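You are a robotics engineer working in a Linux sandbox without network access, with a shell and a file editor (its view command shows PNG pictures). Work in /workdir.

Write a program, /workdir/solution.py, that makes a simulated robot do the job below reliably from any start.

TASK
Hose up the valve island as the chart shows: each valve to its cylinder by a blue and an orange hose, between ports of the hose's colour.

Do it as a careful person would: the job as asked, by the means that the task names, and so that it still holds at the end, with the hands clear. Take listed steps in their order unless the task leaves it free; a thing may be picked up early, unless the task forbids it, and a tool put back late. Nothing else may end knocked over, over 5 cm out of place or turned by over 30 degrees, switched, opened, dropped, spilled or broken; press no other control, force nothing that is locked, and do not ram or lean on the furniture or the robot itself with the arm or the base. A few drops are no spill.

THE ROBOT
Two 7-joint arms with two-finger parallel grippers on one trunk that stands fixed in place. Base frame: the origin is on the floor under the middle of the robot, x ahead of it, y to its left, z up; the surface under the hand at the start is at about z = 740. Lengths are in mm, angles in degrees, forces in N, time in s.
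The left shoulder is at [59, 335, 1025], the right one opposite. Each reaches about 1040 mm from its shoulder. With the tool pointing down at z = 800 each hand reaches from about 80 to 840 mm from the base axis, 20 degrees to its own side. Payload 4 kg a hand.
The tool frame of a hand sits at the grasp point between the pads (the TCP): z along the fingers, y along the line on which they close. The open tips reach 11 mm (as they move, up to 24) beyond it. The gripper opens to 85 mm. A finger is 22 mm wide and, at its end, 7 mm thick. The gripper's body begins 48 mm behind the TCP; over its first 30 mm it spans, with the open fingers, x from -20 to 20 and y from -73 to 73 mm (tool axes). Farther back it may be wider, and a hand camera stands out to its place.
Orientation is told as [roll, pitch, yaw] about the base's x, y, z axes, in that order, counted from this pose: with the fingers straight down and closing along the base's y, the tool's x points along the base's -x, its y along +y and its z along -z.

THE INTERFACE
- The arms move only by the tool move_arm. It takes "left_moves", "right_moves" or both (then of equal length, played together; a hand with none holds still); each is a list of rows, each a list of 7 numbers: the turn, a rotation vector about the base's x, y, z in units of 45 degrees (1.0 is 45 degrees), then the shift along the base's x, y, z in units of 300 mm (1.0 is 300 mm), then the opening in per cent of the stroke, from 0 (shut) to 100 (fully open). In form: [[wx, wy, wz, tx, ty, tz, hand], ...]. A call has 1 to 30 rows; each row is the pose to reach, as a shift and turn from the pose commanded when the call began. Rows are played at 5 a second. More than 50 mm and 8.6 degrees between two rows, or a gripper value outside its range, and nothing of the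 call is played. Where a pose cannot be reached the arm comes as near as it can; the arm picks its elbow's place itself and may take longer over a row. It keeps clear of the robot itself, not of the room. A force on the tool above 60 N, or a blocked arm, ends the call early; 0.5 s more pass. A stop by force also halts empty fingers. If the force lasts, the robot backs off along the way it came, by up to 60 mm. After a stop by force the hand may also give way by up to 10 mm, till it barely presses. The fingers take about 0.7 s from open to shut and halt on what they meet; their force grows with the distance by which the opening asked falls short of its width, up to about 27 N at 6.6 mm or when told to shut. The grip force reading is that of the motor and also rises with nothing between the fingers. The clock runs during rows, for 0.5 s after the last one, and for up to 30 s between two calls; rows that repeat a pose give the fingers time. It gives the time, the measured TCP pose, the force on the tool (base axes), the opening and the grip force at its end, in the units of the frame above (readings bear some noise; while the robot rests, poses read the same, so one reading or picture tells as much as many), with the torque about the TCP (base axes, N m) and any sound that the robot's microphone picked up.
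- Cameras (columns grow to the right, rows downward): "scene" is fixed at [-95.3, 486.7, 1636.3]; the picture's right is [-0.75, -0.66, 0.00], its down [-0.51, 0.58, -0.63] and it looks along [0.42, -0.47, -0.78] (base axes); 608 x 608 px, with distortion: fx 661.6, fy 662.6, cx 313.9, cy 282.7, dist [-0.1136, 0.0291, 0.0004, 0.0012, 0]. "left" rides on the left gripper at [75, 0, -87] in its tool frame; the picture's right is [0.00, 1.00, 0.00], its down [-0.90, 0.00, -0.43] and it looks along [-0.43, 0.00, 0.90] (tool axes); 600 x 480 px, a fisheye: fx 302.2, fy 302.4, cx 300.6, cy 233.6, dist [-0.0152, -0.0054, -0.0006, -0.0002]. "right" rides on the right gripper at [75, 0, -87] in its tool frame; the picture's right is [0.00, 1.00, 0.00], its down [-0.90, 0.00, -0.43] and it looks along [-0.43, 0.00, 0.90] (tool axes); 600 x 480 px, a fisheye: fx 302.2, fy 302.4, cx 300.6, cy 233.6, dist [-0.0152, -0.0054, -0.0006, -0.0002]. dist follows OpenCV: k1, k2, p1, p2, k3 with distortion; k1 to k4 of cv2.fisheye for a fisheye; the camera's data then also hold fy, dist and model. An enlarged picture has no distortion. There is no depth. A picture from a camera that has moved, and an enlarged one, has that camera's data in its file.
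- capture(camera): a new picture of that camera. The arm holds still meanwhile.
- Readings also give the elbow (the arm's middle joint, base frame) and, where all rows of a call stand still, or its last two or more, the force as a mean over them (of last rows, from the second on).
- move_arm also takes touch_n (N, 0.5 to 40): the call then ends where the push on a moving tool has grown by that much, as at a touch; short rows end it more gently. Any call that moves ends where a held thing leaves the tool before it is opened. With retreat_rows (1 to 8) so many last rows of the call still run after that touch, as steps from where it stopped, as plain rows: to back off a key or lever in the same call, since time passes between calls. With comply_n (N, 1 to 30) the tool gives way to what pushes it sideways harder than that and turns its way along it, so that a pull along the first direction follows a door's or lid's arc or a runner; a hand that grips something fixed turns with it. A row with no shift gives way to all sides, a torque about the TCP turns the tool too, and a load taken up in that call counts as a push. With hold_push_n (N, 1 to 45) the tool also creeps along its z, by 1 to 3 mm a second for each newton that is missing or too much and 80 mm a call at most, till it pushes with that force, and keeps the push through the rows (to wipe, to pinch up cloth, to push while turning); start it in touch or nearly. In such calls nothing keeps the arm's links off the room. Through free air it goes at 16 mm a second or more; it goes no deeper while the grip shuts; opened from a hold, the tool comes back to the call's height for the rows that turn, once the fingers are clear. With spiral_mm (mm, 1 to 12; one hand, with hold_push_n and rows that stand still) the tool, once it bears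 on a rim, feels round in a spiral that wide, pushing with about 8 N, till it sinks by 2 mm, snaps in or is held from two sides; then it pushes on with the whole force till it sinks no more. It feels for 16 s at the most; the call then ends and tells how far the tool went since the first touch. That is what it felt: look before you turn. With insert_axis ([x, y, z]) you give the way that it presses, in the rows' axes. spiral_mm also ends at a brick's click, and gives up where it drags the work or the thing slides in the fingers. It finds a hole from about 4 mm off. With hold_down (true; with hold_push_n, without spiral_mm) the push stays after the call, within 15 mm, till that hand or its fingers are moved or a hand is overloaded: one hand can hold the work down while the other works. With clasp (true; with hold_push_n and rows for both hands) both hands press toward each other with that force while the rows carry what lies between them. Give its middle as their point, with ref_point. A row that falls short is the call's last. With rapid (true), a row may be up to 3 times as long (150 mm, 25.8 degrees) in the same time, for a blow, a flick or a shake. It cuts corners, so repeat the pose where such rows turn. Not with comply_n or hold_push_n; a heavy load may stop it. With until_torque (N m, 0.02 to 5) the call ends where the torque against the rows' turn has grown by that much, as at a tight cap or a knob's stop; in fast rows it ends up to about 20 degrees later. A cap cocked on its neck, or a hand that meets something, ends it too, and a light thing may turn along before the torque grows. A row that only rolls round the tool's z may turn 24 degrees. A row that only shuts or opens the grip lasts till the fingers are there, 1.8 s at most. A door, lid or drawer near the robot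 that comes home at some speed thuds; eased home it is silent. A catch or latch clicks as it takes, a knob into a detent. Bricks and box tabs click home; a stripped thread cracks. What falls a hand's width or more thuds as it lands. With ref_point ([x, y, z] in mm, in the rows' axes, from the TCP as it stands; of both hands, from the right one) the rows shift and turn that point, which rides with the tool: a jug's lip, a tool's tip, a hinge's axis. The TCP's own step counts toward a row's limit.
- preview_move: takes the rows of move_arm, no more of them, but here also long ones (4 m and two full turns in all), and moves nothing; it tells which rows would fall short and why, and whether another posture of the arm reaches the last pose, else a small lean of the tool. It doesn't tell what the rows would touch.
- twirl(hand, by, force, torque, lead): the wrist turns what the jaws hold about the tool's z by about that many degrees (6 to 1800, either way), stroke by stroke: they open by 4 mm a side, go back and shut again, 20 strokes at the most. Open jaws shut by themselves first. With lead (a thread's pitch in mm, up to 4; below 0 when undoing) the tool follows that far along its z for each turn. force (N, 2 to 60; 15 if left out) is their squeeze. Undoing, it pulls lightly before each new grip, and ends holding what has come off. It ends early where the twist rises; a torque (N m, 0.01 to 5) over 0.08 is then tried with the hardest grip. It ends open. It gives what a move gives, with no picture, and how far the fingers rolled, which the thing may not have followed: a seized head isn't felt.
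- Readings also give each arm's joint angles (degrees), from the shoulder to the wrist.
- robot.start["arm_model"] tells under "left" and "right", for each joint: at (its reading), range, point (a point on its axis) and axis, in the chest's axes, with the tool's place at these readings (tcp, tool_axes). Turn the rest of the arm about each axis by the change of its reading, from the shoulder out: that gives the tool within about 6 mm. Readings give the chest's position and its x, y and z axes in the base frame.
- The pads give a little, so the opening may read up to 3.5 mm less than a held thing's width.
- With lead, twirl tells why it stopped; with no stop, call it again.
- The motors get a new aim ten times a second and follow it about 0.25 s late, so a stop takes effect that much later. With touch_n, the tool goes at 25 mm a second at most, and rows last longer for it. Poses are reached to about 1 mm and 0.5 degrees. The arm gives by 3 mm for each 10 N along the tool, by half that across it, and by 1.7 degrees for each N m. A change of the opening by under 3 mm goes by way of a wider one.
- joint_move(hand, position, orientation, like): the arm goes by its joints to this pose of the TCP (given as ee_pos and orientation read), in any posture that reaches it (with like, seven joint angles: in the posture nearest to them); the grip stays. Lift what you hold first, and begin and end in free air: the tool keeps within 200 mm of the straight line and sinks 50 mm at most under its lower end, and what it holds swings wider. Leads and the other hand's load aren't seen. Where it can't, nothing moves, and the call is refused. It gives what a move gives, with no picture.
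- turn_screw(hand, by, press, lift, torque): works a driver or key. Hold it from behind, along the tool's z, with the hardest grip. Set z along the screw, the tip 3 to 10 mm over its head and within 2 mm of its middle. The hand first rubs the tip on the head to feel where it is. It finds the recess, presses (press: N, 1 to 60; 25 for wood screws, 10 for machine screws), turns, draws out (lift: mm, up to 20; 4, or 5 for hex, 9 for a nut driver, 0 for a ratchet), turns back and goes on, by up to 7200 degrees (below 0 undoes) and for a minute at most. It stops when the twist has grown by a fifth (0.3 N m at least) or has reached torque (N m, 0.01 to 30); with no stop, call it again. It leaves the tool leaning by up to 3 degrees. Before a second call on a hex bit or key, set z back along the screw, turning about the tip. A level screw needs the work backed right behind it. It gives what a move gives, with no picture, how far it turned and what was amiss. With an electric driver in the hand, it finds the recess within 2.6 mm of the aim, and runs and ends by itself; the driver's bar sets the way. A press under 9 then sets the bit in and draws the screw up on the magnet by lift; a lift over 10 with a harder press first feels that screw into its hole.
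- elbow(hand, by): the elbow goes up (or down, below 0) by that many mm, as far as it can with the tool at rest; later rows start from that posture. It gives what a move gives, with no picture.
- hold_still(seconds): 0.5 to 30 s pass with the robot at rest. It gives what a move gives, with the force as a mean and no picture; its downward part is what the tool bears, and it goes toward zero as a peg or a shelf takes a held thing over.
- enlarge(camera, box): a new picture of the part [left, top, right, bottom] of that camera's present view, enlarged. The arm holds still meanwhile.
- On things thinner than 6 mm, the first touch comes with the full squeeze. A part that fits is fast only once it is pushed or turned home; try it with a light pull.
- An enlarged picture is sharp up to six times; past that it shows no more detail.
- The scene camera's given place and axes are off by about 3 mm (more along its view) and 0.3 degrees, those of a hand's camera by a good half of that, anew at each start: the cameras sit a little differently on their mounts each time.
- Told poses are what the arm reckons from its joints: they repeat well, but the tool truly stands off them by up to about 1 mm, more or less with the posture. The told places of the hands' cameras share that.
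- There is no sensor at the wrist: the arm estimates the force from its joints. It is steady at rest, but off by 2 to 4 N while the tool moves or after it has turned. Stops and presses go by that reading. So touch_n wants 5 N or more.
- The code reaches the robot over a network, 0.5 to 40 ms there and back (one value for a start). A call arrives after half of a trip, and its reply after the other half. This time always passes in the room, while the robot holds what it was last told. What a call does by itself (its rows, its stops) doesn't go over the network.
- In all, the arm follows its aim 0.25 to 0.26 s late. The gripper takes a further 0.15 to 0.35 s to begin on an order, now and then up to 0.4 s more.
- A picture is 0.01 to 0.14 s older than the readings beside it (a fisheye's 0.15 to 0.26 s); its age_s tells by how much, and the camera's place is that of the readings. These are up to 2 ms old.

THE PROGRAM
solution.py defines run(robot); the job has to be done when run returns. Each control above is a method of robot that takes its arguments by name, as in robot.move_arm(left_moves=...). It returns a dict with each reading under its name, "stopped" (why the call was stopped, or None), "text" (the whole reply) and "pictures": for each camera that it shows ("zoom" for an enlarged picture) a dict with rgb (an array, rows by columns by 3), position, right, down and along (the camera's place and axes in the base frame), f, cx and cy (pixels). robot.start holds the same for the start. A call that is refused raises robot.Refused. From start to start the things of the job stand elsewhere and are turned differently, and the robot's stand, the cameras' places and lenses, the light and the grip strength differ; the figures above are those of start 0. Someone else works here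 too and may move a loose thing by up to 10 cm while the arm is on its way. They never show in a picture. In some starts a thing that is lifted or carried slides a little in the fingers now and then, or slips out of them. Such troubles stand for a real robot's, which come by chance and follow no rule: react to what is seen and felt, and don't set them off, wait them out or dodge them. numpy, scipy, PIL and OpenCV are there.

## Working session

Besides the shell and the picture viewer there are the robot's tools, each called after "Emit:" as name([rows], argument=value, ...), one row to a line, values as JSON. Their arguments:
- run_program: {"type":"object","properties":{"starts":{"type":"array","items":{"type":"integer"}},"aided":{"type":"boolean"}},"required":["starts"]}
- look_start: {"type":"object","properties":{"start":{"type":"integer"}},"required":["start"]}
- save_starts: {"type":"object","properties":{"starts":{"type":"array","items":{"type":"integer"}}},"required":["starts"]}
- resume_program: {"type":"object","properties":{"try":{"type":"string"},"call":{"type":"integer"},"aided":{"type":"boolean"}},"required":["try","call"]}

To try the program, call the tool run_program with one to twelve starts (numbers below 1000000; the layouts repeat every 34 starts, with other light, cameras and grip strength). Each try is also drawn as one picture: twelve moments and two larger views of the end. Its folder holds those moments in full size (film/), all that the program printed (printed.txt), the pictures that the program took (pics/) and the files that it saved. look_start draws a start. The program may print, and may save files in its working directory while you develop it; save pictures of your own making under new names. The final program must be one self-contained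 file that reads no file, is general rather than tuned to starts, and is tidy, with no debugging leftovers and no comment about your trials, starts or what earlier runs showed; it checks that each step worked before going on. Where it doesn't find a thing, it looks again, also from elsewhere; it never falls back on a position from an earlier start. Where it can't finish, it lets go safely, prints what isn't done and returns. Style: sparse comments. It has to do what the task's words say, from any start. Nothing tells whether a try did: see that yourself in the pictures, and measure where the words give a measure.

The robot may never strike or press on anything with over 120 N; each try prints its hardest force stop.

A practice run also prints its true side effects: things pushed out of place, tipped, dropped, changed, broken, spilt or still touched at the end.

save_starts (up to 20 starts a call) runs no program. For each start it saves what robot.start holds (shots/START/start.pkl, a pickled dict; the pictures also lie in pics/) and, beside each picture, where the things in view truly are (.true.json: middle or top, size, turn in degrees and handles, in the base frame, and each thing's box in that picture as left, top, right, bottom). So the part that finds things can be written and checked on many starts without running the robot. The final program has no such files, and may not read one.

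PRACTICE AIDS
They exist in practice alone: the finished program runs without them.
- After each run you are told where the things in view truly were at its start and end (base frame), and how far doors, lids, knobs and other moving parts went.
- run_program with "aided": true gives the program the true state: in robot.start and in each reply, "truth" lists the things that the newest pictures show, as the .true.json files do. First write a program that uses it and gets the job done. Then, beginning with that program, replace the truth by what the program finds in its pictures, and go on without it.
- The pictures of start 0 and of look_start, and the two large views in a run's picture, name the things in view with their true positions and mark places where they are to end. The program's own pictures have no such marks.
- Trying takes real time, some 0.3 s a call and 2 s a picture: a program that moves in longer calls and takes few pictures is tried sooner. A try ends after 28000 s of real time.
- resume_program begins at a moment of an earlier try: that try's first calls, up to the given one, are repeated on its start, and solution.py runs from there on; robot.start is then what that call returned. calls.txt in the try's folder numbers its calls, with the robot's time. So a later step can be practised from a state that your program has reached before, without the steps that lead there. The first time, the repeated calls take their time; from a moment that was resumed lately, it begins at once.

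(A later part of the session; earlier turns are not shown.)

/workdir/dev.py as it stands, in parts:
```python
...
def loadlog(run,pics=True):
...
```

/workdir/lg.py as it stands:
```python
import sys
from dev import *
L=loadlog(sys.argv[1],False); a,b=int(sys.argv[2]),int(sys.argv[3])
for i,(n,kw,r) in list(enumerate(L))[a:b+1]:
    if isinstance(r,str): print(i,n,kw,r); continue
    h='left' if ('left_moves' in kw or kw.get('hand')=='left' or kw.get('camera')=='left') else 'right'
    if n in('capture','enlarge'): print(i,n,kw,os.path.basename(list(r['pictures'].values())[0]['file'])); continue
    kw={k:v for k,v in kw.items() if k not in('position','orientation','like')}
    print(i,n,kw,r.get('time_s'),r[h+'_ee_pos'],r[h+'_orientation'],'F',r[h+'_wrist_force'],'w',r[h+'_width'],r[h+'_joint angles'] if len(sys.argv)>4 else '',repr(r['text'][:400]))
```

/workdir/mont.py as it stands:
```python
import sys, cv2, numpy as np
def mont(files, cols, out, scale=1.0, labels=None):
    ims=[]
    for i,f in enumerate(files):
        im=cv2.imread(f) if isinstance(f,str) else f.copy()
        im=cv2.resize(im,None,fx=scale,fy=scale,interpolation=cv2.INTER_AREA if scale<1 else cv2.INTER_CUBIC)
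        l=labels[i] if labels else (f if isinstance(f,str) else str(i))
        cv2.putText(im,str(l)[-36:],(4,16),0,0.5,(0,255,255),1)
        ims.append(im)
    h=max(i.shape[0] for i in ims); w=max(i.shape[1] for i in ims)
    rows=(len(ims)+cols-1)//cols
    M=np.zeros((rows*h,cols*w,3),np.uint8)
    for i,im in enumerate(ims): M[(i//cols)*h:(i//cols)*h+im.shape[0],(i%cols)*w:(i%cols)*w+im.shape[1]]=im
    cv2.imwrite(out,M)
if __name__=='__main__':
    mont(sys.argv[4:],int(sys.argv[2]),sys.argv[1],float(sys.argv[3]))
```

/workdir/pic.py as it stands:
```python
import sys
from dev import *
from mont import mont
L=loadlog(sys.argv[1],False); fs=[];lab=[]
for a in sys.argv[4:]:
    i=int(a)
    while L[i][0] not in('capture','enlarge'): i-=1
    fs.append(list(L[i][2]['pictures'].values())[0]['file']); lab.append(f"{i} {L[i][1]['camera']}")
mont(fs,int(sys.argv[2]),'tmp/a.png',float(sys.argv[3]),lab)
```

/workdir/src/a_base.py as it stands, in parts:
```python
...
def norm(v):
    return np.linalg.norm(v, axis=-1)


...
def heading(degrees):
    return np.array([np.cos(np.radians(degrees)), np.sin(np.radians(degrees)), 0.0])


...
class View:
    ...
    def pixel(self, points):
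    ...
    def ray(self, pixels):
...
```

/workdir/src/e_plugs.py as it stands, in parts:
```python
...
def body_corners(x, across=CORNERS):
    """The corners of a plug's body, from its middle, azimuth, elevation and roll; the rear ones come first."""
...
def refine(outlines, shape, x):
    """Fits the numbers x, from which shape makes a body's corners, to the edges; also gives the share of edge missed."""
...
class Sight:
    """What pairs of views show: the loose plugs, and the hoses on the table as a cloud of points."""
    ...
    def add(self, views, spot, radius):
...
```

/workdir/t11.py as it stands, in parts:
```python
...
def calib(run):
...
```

View /workdir/tmp/a.png

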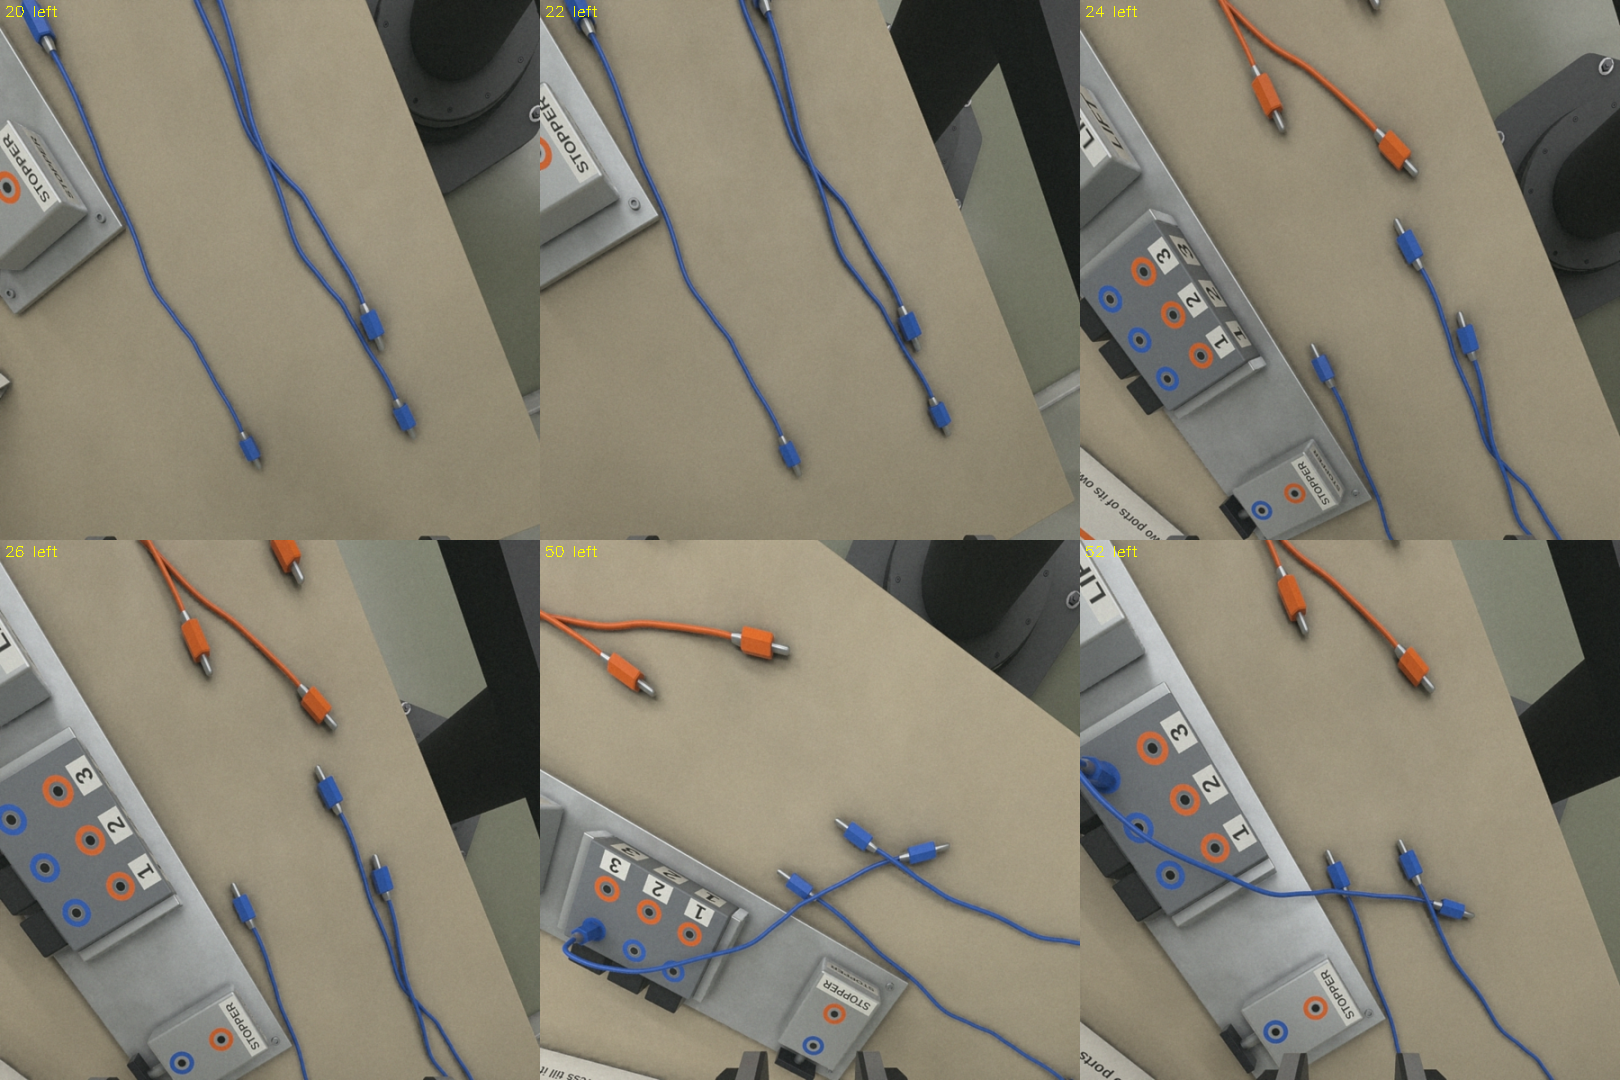

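```bash
cd /workdir && grep -v "cand" runs/010_start12/printed.txt | sed -n '30,200p' | cut -c1-190; ls -la --time-style=full-iso runs | tail -8; ls runs/010_start12/film
```

```text
[167 292s] pressed [-0.   1.4 -3.4] True 15.6 and): it sank and bears again, or is held from two -1.0
[169 294s] pull 0.9 12.3
[186 323s] SHIFT left [-76.8 101.  747. ] [-149.3  116.5    0. ] 0.91
[191 334s] close True [745.8 264.1   1.6   4. ] [0.  0.3 0. ] [-13.3 -10.8  -8.3  -9.9  -9.9  -8.3]
[193 338s] descent stopped in row 4 (left hand): the force on the tool changed by as much as was asked; the commanded pose now lies on the row's line, as far along as the tool got 12.29
[193 338s] bad grip 22.1
[205 353s] SHIFT left [-76.4 101.1 747. ] [-148.9  116.8    0. ] 0.75
[210 363s] close True [744.7 264.2   2.2   3. ] [-0.3  0.3  0. ] [-13.2 -10.7  -8.2  -9.9  -9.9  -8.2]
[212 366s] descent stopped in row 4 (left hand): the force on the tool changed by as much as was asked; the commanded pose now lies on the row's line, as far along as the tool got 12.69
[212 366s] bad grip 22.1
[224 381s] SHIFT left [-76.6 101.1 747. ] [-149.1  116.9    0. ] 0.75
[229 390s] close True [744.8 264.1   2.2   2.9] [-0.1  0.3  0. ] [-13.3 -10.8  -8.3  -9.9  -9.9  -8.3]
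[231 393s] descent stopped in row 4 (left hand): the force on the tool changed by as much as was asked; the commanded pose now lies on the row's line, as far along as the tool got 12.29
[231 393s] bad grip 22.1
[266 442s] SHIFT left [-173.2  370.7  747. ] [-202.9  408.1    0. ] 1.13
[272 457s] close True [746.8 163.6  -0.2  -3.9] [-0.4 -1.1  0. ] [4.4 4.4 4.4 5.  5.  5. ]
[312 512s] SHIFT left [-204.6  408.9  747. ] [-176.3  449.6    0. ] 1.16
[318 530s] close True [747.9 329.1  -1.    3.8] [ 0.7 -0.1  0. ] [5.8 5.8 5.8 6.2 6.2 6.2]
[358 584s] SHIFT left [-176.9  450.6  748.6] [-205.6  478.4    0. ] 1.1
[364 601s] close True [746.4 135.8  -0.1   3.8] [ 0.2 -0.3 -1.6] [5.9 5.9 5.9 6.4 6.4 6.4]
[381 624s] SHIFT left [-84.9 106.3 747. ] [-158.   119.4    0. ] 0.74
[386 633s] close True [746.1 265.8   0.7   4.1] [-0.  -0.3  0. ] [4.4 4.4 4.4 5.  5.  5. ]
[403 657s] LEAD left (4, 'blue') [-157.9  119.4  747. ] [-234.8 -115.3] [-231.  -268.9] rest [-146.8   66.     0. ] back -179.95 6.5
[408 670s] close True [746.9 253.5   2.4   5.5] [-0.6 -0.2  0. ] [10.5 10.5 10.5]
[413 676s] in hand [ 0.4 -0.5 -0.5 -0.6 -1.  15.6] 0.14 free [ 0.1  0.2 -3.3] 0.12 15.6
[417 686s] in hand [ 0.2 -0.5 -0.1  0.1  0.1 15.4] 0.11 free [ 0.3 -0.2  1.2] 0.11 15.6
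[419 692s] pressed [-1.1 -0.3 -1.1] True 15.6 and): it sank and bears again, or is held from two 2.2
[421 694s] pull 0.4 8.1
[429 708s] TRAIL right (1, 'blue') back 155.05 1.33
[435 721s] close True [747.1 118.    2.9   7. ] [ 1.5 -0.7  0. ] [5.3 5.3 5.3]
[440 728s] in hand [ 1.7  0.3 -2.7 -0.9 -0.1 17.6] 0.41 free [ 0.9 -0.6 -5.4] 0.43 15.6
[443 734s] in hand [ 1.2 -0.  -1.6  4.6 12.7 17.4] 0.46 free [ 1.  -1.5 -2.3] 0.47 15.6
[445 740s] pressed [ 0.3  0.1 -0.2] True 15.6 and): it sank and bears again, or is held from two -0.1
[447 742s] pull 1.6 10.1
[482 792s] SHIFT left [-149.2  268.2  747. ] [-180.1  229.5    0. ] 0.65
[487 804s] close True [745.7 137.9  -0.7   2.9] [0.1 0.3 0. ] [4.6 4.6 4.6 5.2 5.2 5.2]
[522 855s] SHIFT left [-181.4  231.7  747. ] [-199.   276.2    0. ] 0.65
[527 867s] close False [745.  145.1  14.4   4.7] [-0.2 -1.4 -2. ] [10.2 10.2 10.2 10.3 10.3 10.3]
[567 926s] SHIFT right [-193.3  269.2  747. ] [-157.4  303.4    0. ] 0.72
[572 938s] close True [745.  137.2   2.1  -0.5] [1.3 0.1 0. ] [3.9 3.9 3.9 4.5 4.5 4.5]
[613 997s] SHIFT right [-153.3  296.7  747. ] [-177.8  328.3    0. ] 0.61
[618 1007s] close True [747.2 127.8  -1.    5.2] [1.1 0.3 0. ] [4.  4.  4.  4.6 4.6 4.6]
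[654 1057s] SHIFT left [-177.8  327.9  747. ] [-201.4  360.2    0. ] 0.62
[659 1071s] close False [747.3 128.7  15.4  -3.1] [-0.7  1.3  0.3] [9.6 9.6 9.6 9.9 9.9 9.9]
[676 1094s] SHIFT left [  4.8 117.2 754.8] [-141.   331.5    0. ] 8.83
[681 1107s] close False [753.1  21.5  -7.8   9.7] [-2.9 -3.1 -1.7] [14.9 14.9 14.9 16.5 16.5 16.5]
[698 1134s] LEAD right (5, 'blue') [-146.5  327.9  747. ] [-106.6 -355.6] [-119.5 -385.2] rest [-147.8  -31.3    0. ] back -129.95 28.89
[704 1159s] close True [746.5  28.3   1.5   0.2] [-0.2  0.9  0. ] [10.6 10.6 10.6]
[709 1166s] in hand [ 0.1 -0.4  0.3 -1.  -0.6 15.5] 0.16 free [-0.2  0.9 -3.7] 0.12 15.6
[714 1178s] in hand [-0.1 -0.3  0.7 -0.6 -1.  15.4] 0.18 free [-0.   0.5  1. ] 0.18 15.6
[716 1184s] pressed [-0.1 -0.5 -0.5] True 15.6 and): it sank and bears again, or is held from two -1.6
[718 1186s] pull 1.5 11.0
[726 1199s] SHIFT right [-146.1  -56.1  747. ] [-195.5 -302.3    0. ] 2.25
[731 1206s] close True [747.5 328.8  -3.3   4.3] [-1.2 -0.6  0. ] [-1.8 -0.8 -0.  -0.  -0.  -0. ]
[748 1232s] SHIFT right [-165.  -277.9  747. ] [-195.5 -167.3    0. ] 2.44
[753 1239s] close False [749.1  29.1 -20.6   6.8] [ 0.1 -0.7  2.1] [-0.5 -0.5 -0.5  3.5  3.5  3.5]
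[756 1244s] bad grip 12.4
[768 1257s] SHIFT right [-164.6 -278.4  747. ] [-154.2 -422.4    0. ] 2.49
[773 1272s] close False [750.8  29.3 -14.2   3.3] [ 0.7 -0.2  3.7] [1.2 1.2 1.2 5.2 5.2 5.2]
[786 1291s] TRAIL right (2, 'blue') back -179.95 1.67
[791 1305s] close True [747.   59.4   9.8   1.7] [0.7 0.9 0. ] [8.6 8.6 8.6]
[796 1312s] in hand [ 0.3 -0.2 -0.8 -0.4 -3.7 15.7] 0.28 free [ -1.5   6.2 -16.7] 0.13 15.6
[799 1319s] in hand [ 0.4 -0.1 -0.9  0.3 -4.4 15.5] 0.23 free [ 0.1 -0.8 -3.6] 0.19 15.6
[801 1338s] pressed [4.  2.7 2.7] False 14.0  9.4
[803 1339s] in hand [ -2.6   0.4   5.2  -5.  -28.1  14.1] 0.45 free [-2.5  4.4 -1.5] 0.45 14.0
[805 1349s] pressed [-4.3  1.4  4. ] False 14.0 and): it sank and bears again, or is held from two -0.1
[807 1350s] in hand [ -2.2   0.2   3.2  -4.9 -24.6  14.6] 0.4 free [-2.3  3.5 -0.3] 0.41 14.0
[809 1355s] pressed [-1.7  0.6  3.8] False 13.6 and): it sank and bears again, or is held from two -0.7
[819 1373s] TRAIL right (2, 'blue') back -179.95 0.98
[824 1380s] close True [746.4 245.8   3.3   4.8] [-0.1 -0.1  0. ] [-0.8 -0.7  0.1]
[829 1387s] in hand [-0.  -0.4 -0.9 -1.4 -2.4 15.6] 0.24 free [ -1.    2.2 -11. ] 0.12 15.6
[832 1394s] in hand [-0.1 -0.4 -1.1 -0.4 -1.2 15.5] 0.21 free [-0.2 -1.1 -1.4] 0.2 15.6
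[834 1399s] pressed [-0.   0.9  2.5] False 15.6 and): it sank and bears again, or is held from two -2.3
[836 1400s] in hand [-0.7 -0.3  0.3 -0.1  0.1 15.4] 0.2 free [-0.6  0.1  1.1] 0.2 15.6
[838 1406s] pressed [0.  0.8 2.3] False 15.6 and): it sank and bears again, or is held from two -0.9
[840 1407s] in hand [-1.1 -0.3  1.  -0.3  0.1 15.4] 0.15 free [-1.   0.9  1.4] 0.14 15.6
[842 1412s] pressed [-0.4  0.7  2.3] False 15.6 and): it sank and bears again, or is held from two -0.8
[852 1431s] SHIFT right [-125.2 -370.8  755.4] [-198.4 -108.1    0. ] 2.71
[857 1437s] close False [746.5 247.6 -12.6   4.4] [ 0.3  1.2 -8.9] [0.1 0.1 0.3 0.1 0.1 0.3]
[871 1460s] TRAIL right (2, 'blue') back -179.95 1.66
[876 1466s] close True [747.8 329.5  -1.4   4.5] [0.2 0.2 0. ] [-2.1 -2.1 -1.7]
[876 1466s] no room
[880 1471s] SHIFT right [-188.  -117.3  747. ] [-195.5 -167.3    0. ] 2.27
[885 1478s] close False [747.9 328.2  14.6   2.7] [ 1.1 -0.6  0.9] [-1.6 -1.6 -1.6  2.4  2.4  2.4]
[902 1502s] TRAIL right (2, 'blue') back -179.95 1.75
[907 1509s] close True [746.5 163.2  -8.7  -3.6] [0.1 1.1 0. ] [10.4 10.4 10.4]
[912 1516s] in hand [ 1.2 -0.2 -1.6  0.6 -1.3 15.9] 0.3 free [ -0.9   6.3 -17.2] 0.14 15.6
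[915 1522s] in hand [ 1.2 -0.2 -1.7  0.3 -1.8 15.7] 0.26 free [ 0.9 -1.6 -4. ] 0.21 15.6
[917 1541s] pressed [0.2 2.2 1.9] False 13.6  10.3
[919 1543s] in hand [ -1.3   0.2   2.   -4.9 -28.3  14.7] 0.39 free [-1.2  1.6  1.5] 0.41 13.6
[921 1549s] pressed [-2.5 -0.1  3.3] False 13.6 and): it sank and bears again, or is held from two 0.9
[923 1551s] in hand [ -1.4   0.1   1.8  -4.9 -28.6  14.9] 0.38 free [-1.3  1.2  0.1] 0.37 13.6
[925 1558s] pressed [-2.2  1.7  3.6] False 13.6 and): it sank and bears again, or is held from two 2.1
[939 1581s] SHIFT right [-191.8 -165.7  747. ] [-154.2 -422.4    0. ] 2.98
[944 1589s] close False [748.3   1.9  13.9   3.7] [1.3 1.1 1.3] [14.3 14.3 14.3 14.7 14.7 14.7]
Not done: a blue plug could not be put in
drwxr-xr-x  4 agent agent 4096 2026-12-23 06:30:34.971381595 +0000 006_start26
drwxr-xr-x  4 agent agent 4096 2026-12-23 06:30:34.855381600 +0000 006_start32
drwxr-xr-x  4 agent agent 4096 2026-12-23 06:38:02.143361513 +0000 007_start11
drwxr-xr-x  4 agent agent 4096 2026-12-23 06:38:05.259361373 +0000 007_start12
drwxr-xr-x  4 agent agent 4096 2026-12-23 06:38:07.835361257 +0000 007_start20
drwxr-xr-x  4 agent agent 4096 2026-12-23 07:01:50.667297360 +0000 008_start12
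drwxr-xr-x  4 agent agent 4096 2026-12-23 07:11:23.455271636 +0000 009_start12
drwxr-xr-x  4 agent agent 4096 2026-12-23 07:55:14.051153499 +0000 010_start12
00_0s.png
01_56s.png
02_102s.png
03_165s.png
04_269s.png
05_372s.png
06_583s.png
07_760s.png
08_939s.png
09_1164s.png
10_1371s.png
11_1620s.png
```

View /workdir/runs/010_start12/film.png

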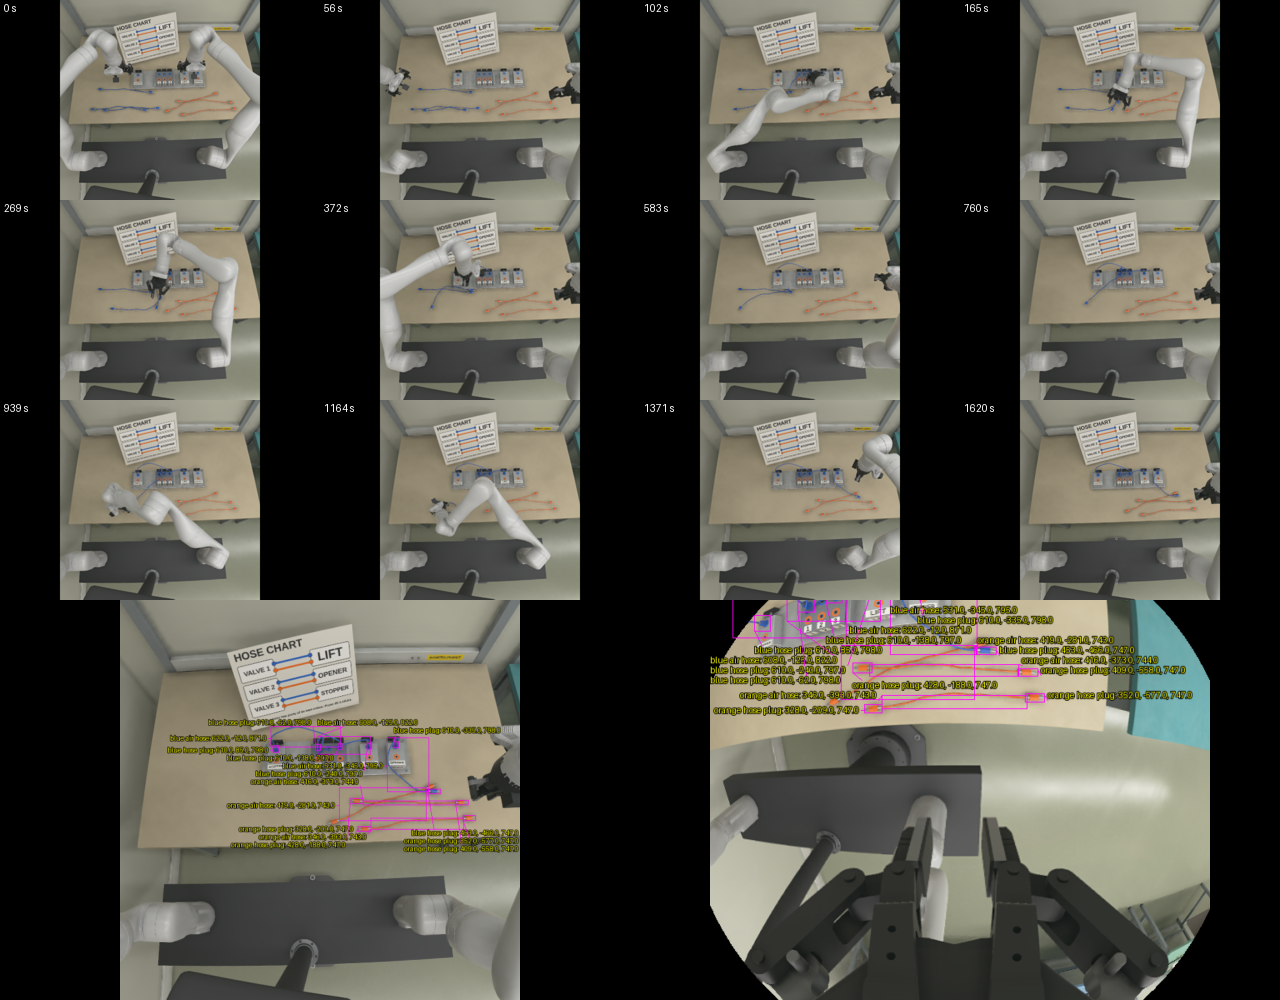

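```bash
cd /workdir && python3 pic.py 010_start12 3 0.9 443 455 457 799 832 836; python3 lg.py 010_start12 796 802 | cut -c1-600;  python3 lg.py 010_start12 832 836 | cut -c1-700; python3 lg.py 010_start12 165 168 | cut -c1-700
```

```text
796 enlarge {'camera': 'right', 'box': [222, 202, 368, 348]} 855_zoom.png
797 move_arm {'right_moves': 22} 1317.0 [555.6, -99.7, 866.2] [-0.3, -45.2, 0.2] F [-3.4, 0.6, -2.0] w 15.6  "right joints allow a turn about the tool's z of: [40.0, -360.0]"
798 move_arm {'right_moves': 5} 1318.6 [589.5, -101.0, 841.8] [0.4, -45.1, -0.4] F [-4.0, 1.7, -1.3] w 15.6  "right joints allow a turn about the tool's z of: [80.0, -360.0]"
799 enlarge {'camera': 'right', 'box': [222, 202, 368, 348]} 858_zoom.png
800 move_arm {'right_moves': 5} 1320.2 [590.2, -99.5, 830.7] [-0.1, -44.8, 0.4] F [-3.2, 1.5, -0.6] w 15.6  "right joints allow a turn about the tool's z of: [80.0, -360.0]"
801 move_arm {'right_moves': 5, 'hold_push_n': 20, 'spiral_mm': 5, 'insert_axis': [0, 0, -1]} 1337.7 [594.0, -97.4, 817.2] [-0.8, -44.9, -3.3] F [-9.8, -3.0, 9.4] w 14.0  "right joints allow a turn about the tool's z of: [80.0, -360.0]\nthe right tool went since the first touch: [3.6, 2.0, -5.1]"
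802 move_arm {'right_moves': 6} 1339.4 [594.8, -94.1, 836.4] [-0.3, -44.6, -3.3] F [-2.3, 0.6, -1.3] w 14.0  "right joints allow a turn about the tool's z of: [40.0, -360.0]"
832 enlarge {'camera': 'right', 'box': [222, 202, 368, 348]} 892_zoom.png
833 move_arm {'right_moves': 5} 1395.3 [589.4, -100.2, 830.3] [0.0, -45.0, 0.3] F [-1.8, 2.1, -1.2] w 15.6  "right joints allow a turn about the tool's z of: [80.0, -360.0]"
834 move_arm {'right_moves': 5, 'hold_push_n': 20, 'spiral_mm': 5, 'insert_axis': [0, 0, -1]} 1398.7 [589.8, -99.5, 816.6] [-0.2, -47.3, -0.4] F [0.1, 2.3, -2.3] w 15.6  "right joints allow a turn about the tool's z of: [80.0, -360.0]\nthe right tool went since the first touch: [0.4, 0.5, -5.8]\nstopped in row 5 (right hand): it sank and bears again, or is held from two sides; the commanded pose is now the measured one"
835 move_arm {'right_moves': 6} 1400.4 [589.6, -99.6, 840.9] [-0.2, -47.4, -0.4] F [-1.5, 2.6, -2.8] w 15.6  "right joints allow a turn about the tool's z of: [80.0, -360.0]"
836 enlarge {'camera': 'right', 'box': [222, 202, 368, 348]} 896_zoom.png
165 enlarge {'camera': 'right', 'box': [222, 202, 368, 348]} 196_zoom.png
166 move_arm {'right_moves': 5} 286.3 [588.6, 84.1, 830.2] [0.0, -44.9, -0.1] F [1.8, 0.3, -1.1] w 15.6  "right joints allow a turn about the tool's z of: [350.0, -110.0]"
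167 move_arm {'right_moves': 5, 'hold_push_n': 20, 'spiral_mm': 5, 'insert_axis': [0, 0, -1]} 292.0 [588.6, 85.2, 811.5] [0.6, -53.9, -1.7] F [1.1, -0.6, -1.0] w 15.6  "right joints allow a turn about the tool's z of: [210.0, -130.0]\nthe right tool went since the first touch: [0.1, 0.9, -11.4]\nheard: snap\nstopped in row 5 (right hand): it sank and bears again, or is held from two sides; the commanded pose is now the measured one"
168 move_arm {'right_moves': 3} 293.1 [588.7, 85.2, 811.6] [0.6, -53.7, -1.7] F [2.0, 0.3, -6.1] w 15.6  "right joints allow a turn about the tool's z of: [210.0, -130.0]"
```

View /workdir/tmp/a.png

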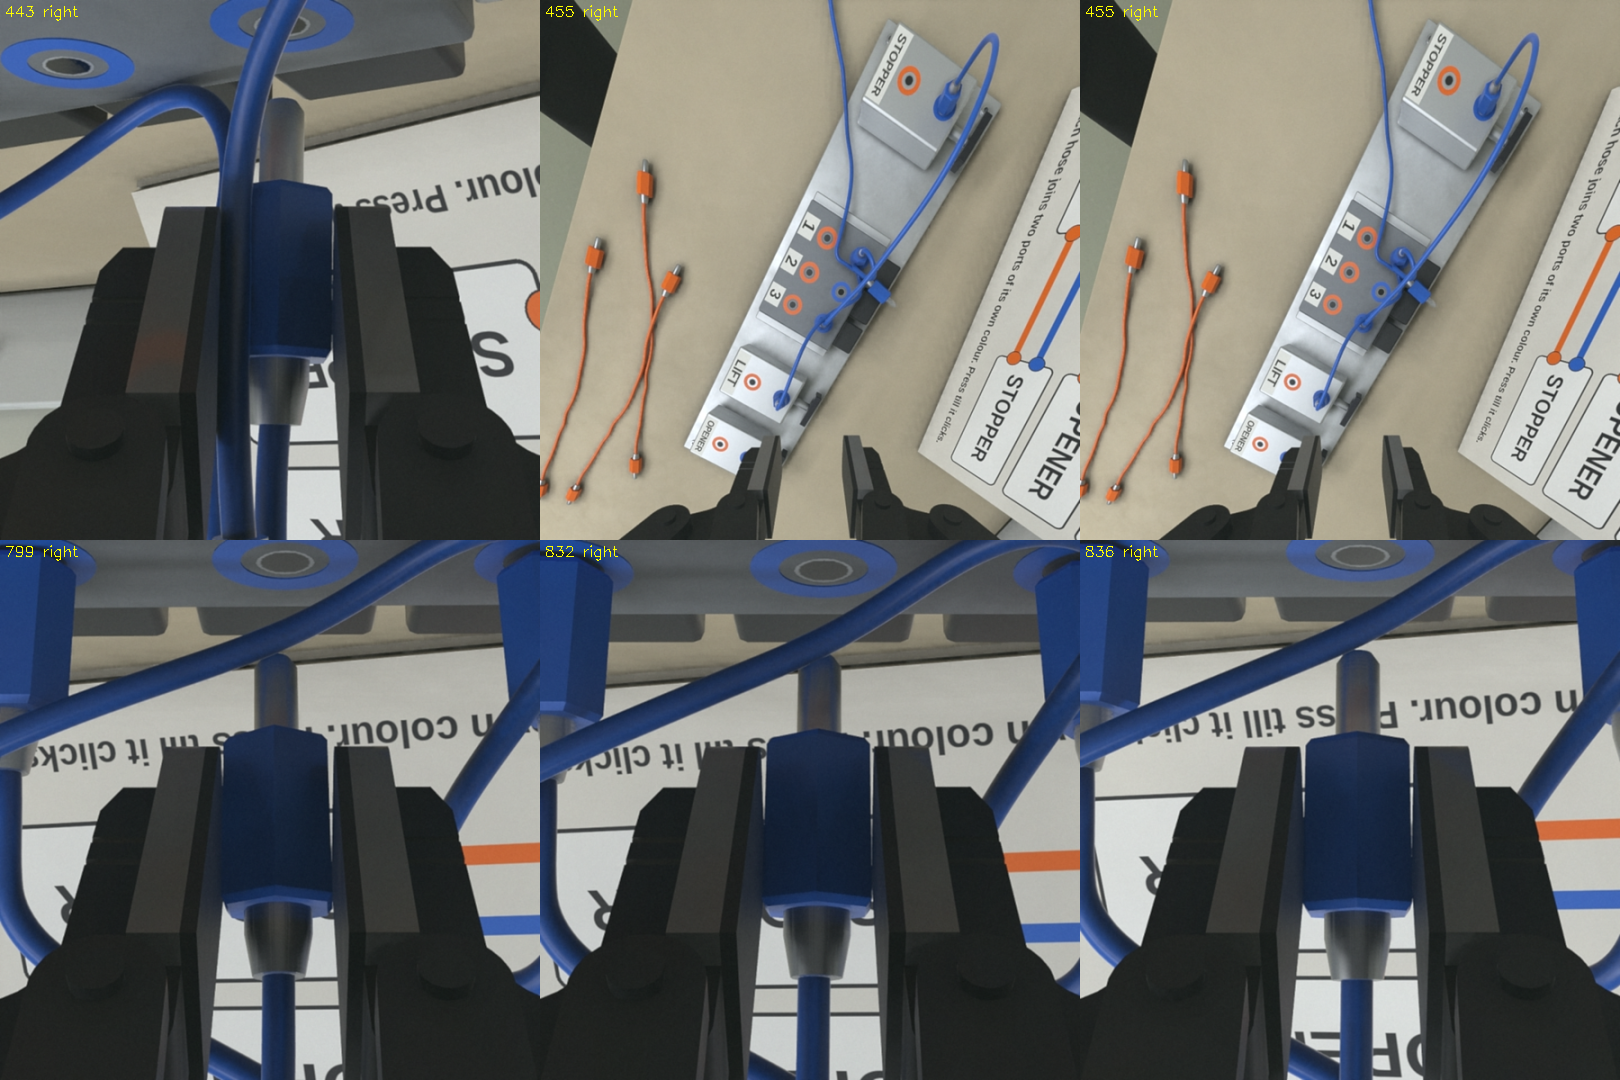

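```bash
cd /workdir && ls runs/006_start26/pics runs/005_start22/pics | tr '\n' ' '; cat mont.py; python3 - <<'E'
import cv2
from mont import mont
ims=[]
for f in ['runs/010_start12/film/11_1620s.png','runs/010_start12/film/06_583s.png']:
    a=cv2.imread(f); print(a.shape); h,w=a.shape[:2]
    ims.append(cv2.resize(a[int(h*.2):int(h*.55),int(w*.28):int(w*.8)],None,fx=3,fy=3,interpolation=cv2.INTER_CUBIC))
mont(ims,2,'tmp/a.png',1)
E
python3 - <<'E'
import sys; sys.path.insert(0,'/workdir')
from dev import *
import os; os.chdir('/workdir')
L=loadlog('010_start12',False)
print([(i,kw['camera']) for i,(n,kw,r) in enumerate(L) if n=='enlarge' and kw['box'][2]-kw['box'][0]>240 and i>440])
E
```

```text
runs/005_start22/pics: 000_left.json 000_left.png 000_right.json 000_right.png 000_scene.json 000_scene.png 004_left.json 004_left.png 005_right.json 005_right.png 006_scene.json 006_scene.png 009_right.json 009_right.png 010_zoom.json 010_zoom.png  runs/006_start26/pics: 000_left.json 000_left.png 000_right.json 000_right.png 000_scene.json 000_scene.png 007_left.json 007_left.png 008_right.json 008_right.png 011_right.json 011_right.png 012_zoom.json 012_zoom.png 015_right.json 015_right.png 016_zoom.json 016_zoom.png 017_scene.json 017_scene.png import sys, cv2, numpy as np
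def mont(files, cols, out, scale=1.0, labels=None):
    ims=[]
    for i,f in enumerate(files):
        im=cv2.imread(f) if isinstance(f,str) else f.copy()
        im=cv2.resize(im,None,fx=scale,fy=scale,interpolation=cv2.INTER_AREA if scale<1 else cv2.INTER_CUBIC)
        l=labels[i] if labels else (f if isinstance(f,str) else str(i))
        cv2.putText(im,str(l)[-36:],(4,16),0,0.5,(0,255,255),1)
        ims.append(im)
    h=max(i.shape[0] for i in ims); w=max(i.shape[1] for i in ims)
    rows=(len(ims)+cols-1)//cols
    M=np.zeros((rows*h,cols*w,3),np.uint8)
    for i,im in enumerate(ims): M[(i//cols)*h:(i//cols)*h+im.shape[0],(i%cols)*w:(i%cols)*w+im.shape[1]]=im
    cv2.imwrite(out,M)
if __name__=='__main__':
    mont(sys.argv[4:],int(sys.argv[2]),sys.argv[1],float(sys.argv[3]))
(400, 640, 3)
(400, 640, 3)
[(453, 'right'), (455, 'right'), (458, 'left'), (460, 'left'), (462, 'left'), (464, 'left'), (467, 'right'), (469, 'right'), (471, 'right'), (473, 'right'), (476, 'left'), (478, 'left'), (480, 'left'), (482, 'left'), (498, 'left'), (500, 'left'), (502, 'left'), (504, 'left'), (507, 'right'), (509, 'right'), (511, 'right'), (513, 'right'), (516, 'left'), (518, 'left'), (520, 'left'), (522, 'left'), (538, 'left'), (540, 'left'), (542, 'left'), (544, 'left'), (547, 'right'), (549, 'right'), (551, 'right'), (553, 'right'), (556, 'left'), (558, 'left'), (560, 'left'), (562, 'left'), (565, 'right'), (567, 'right'), (584, 'left'), (586, 'left'), (588, 'left'), (590, 'left'), (593, 'right'), (595, 'right'), (597, 'right'), (599, 'right'), (602, 'left'), (604, 'left'), (606, 'left'), (608, 'left'), (611, 'right'), (613, 'right'), (630, 'left'), (632, 'left'), (634, 'left'), (636, 'left'), (639, 'right'), (641, 'right'), (643, 'right'), (645, 'right'), (648, 'left'), (650,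 'left'), (652, 'left'), (654, 'left'), (670, 'left'), (672, 'left'), (674, 'left'), (676, 'left'), (692, 'left'), (694, 'left'), (696, 'left'), (698, 'left'), (724, 'right'), (726, 'right'), (742, 'right'), (744, 'right'), (746, 'right'), (748, 'right'), (762, 'right'), (764, 'right'), (766, 'right'), (768, 'right'), (784, 'right'), (786, 'right'), (817, 'right'), (819, 'right'), (850, 'right'), (852, 'right'), (869, 'right'), (871, 'right'), (878, 'right'), (880, 'right'), (896, 'right'), (898, 'right'), (900, 'right'), (902, 'right'), (933, 'right'), (935, 'right'), (937, 'right'), (939, 'right')]
```

View /workdir/tmp/a.png

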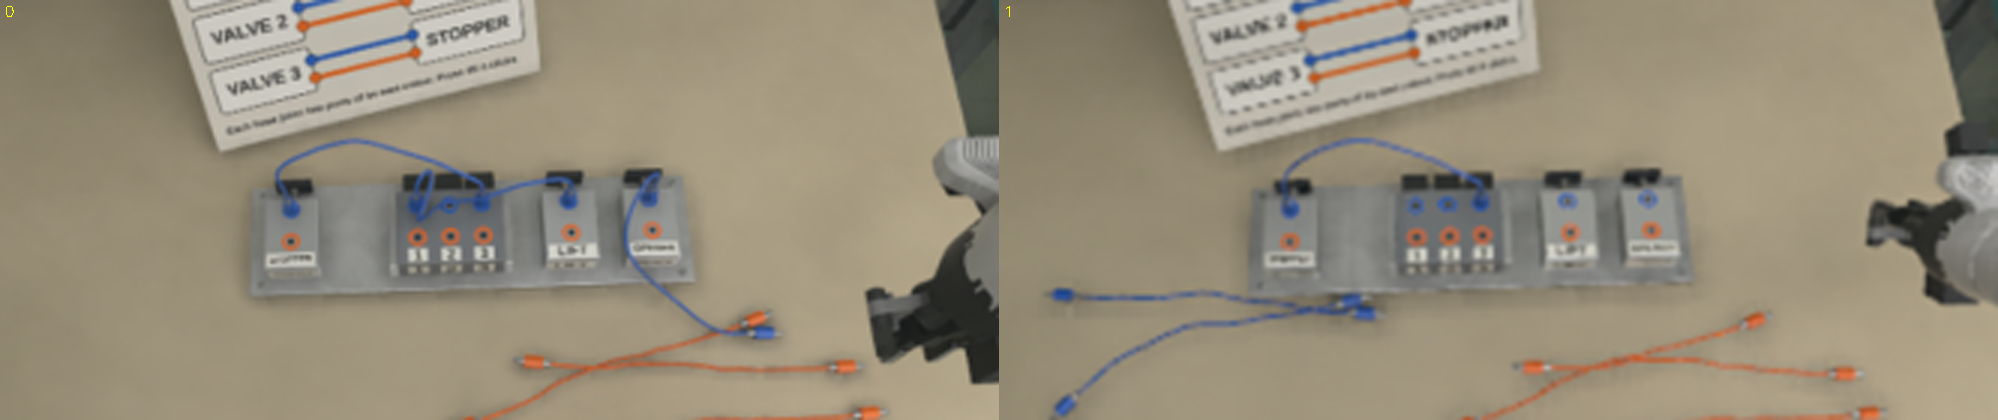

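```bash
cd /workdir && cat > t14.py <<'E'
from t11 import *
from mont import mont
L,b,V=calib('010_start12')
idx=[i for i,(n,kw,r) in enumerate(L) if n=='enlarge' and 155<kw['box'][2]-kw['box'][0]<200 or n=='enlarge' and 100<kw['box'][2]-kw['box'][0]<140]
pairs=[(i,i+2) for i in idx if i+2 in idx]
ims=[]
for i,j in pairs:
    vs=[V[i],V[j]]
    a,c=[v.ray(np.array(v.rgb.shape[1::-1])/2) for v in vs]
    s,t=np.linalg.lstsq(np.column_stack([a,-c]), vs[1].origin-vs[0].origin, rcond=None)[0]
    spot=vs[0].origin+s*a
    S=Sight(b).add(vs,spot,62)
    ps=[p for p in S.plugs if p.colour=='blue']
    if not ps: print(j,'none'); continue
    p=min(ps,key=lambda p:norm(p.centre-spot))
    x=p.raw; O=p.outlines
    y,mf=refine(O,lambda y: body_corners(np.array([*y[:3],y[3],0,y[4]])),[*x[:4],0])
    print(j,L[j][1]['camera'],'free',x[2:],round(p.misfit,2),'level',y[2:],round(mf,2),'range',round(O[0].range),'sight.axis',round(np.degrees(np.arcsin(O[0].sight@heading(x[3]))),1))
    if abs(x[4])>8:
        for v in vs:
            uv=v.pixel(body_corners(x)); c0=uv.mean(0); im=np.ascontiguousarray(v.rgb[...,::-1])
            M=np.float32([[2,0,200-2*c0[0]],[0,2,200-2*c0[1]]]); im=cv2.warpAffine(im,M,(400,400),flags=cv2.INTER_CUBIC)
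            cv2.polylines(im,[cv2.convexHull(((uv-c0)*2+200).astype(np.int32))],True,(0,255,255),1); cv2.putText(im,str(j),(300,20),0,.6,(0,0,255)); ims.append(im)
mont(ims,6,'tmp/a.png',0.8)
E
python3 t14.py
```

```text
calibration 0.045889881716818064 [0.21 0.17 0.14] [2 5 8 8 8 8 8 8 6 8 5 4]
31 left free [746.9   91.1   -2.72  -2.82] 0.17 level [747.    91.12  -4.88] 0.27 range 223 sight.axis -6.1
58 right free [747.19 134.23   1.03  -1.32] 0.23 level [747.17 134.28  -1.31] 0.25 range 225 sight.axis 6.4
85 right free [746.4  151.91   0.87  -4.2 ] 0.25 level [746.43 151.89  -4.21] 0.26 range 225 sight.axis 6.2
130 right free [746.87 329.13  -5.59   3.68] 0.16 level [746.85 329.03   3.86] 0.29 range 232 sight.axis -9.0
157 right free [748.7  162.85  13.21  -4.63] 0.34 level [748.39 161.93  -4.54] 0.35 range 223 sight.axis 6.2
408 left free [746.9   73.52  -2.41  -5.2 ] 0.22 level [746.79  73.42  -4.88] 0.27 range 223 sight.axis -6.2
435 right free [747.35 118.07   3.1    7.48] 0.32 level [746.22 118.22   6.47] 0.36 range 228 sight.axis 5.7
704 right free [746.53  28.36   1.5    3.23] 0.25 level [746.61  28.36   5.01] 0.23 range 225 sight.axis 6.0
791 right free [747.01  59.42   9.89   1.73] 0.3 level [748.12  60.51   5.52] 0.32 range 226 sight.axis -5.7
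824 right free [746.39 245.89   3.12   5.09] 0.26 level [745.39 246.96   5.02] 0.26 range 227 sight.axis 6.4
876 right free [747.76 329.54  -1.39   4.21] 0.31 level [746.92 329.13   3.95] 0.35 range 225 sight.axis -6.1
907 right free [746.48 163.21  -8.54  -3.43] 0.3 level [746.43 164.17  -3.62] 0.33 range 226 sight.axis 6.2
```

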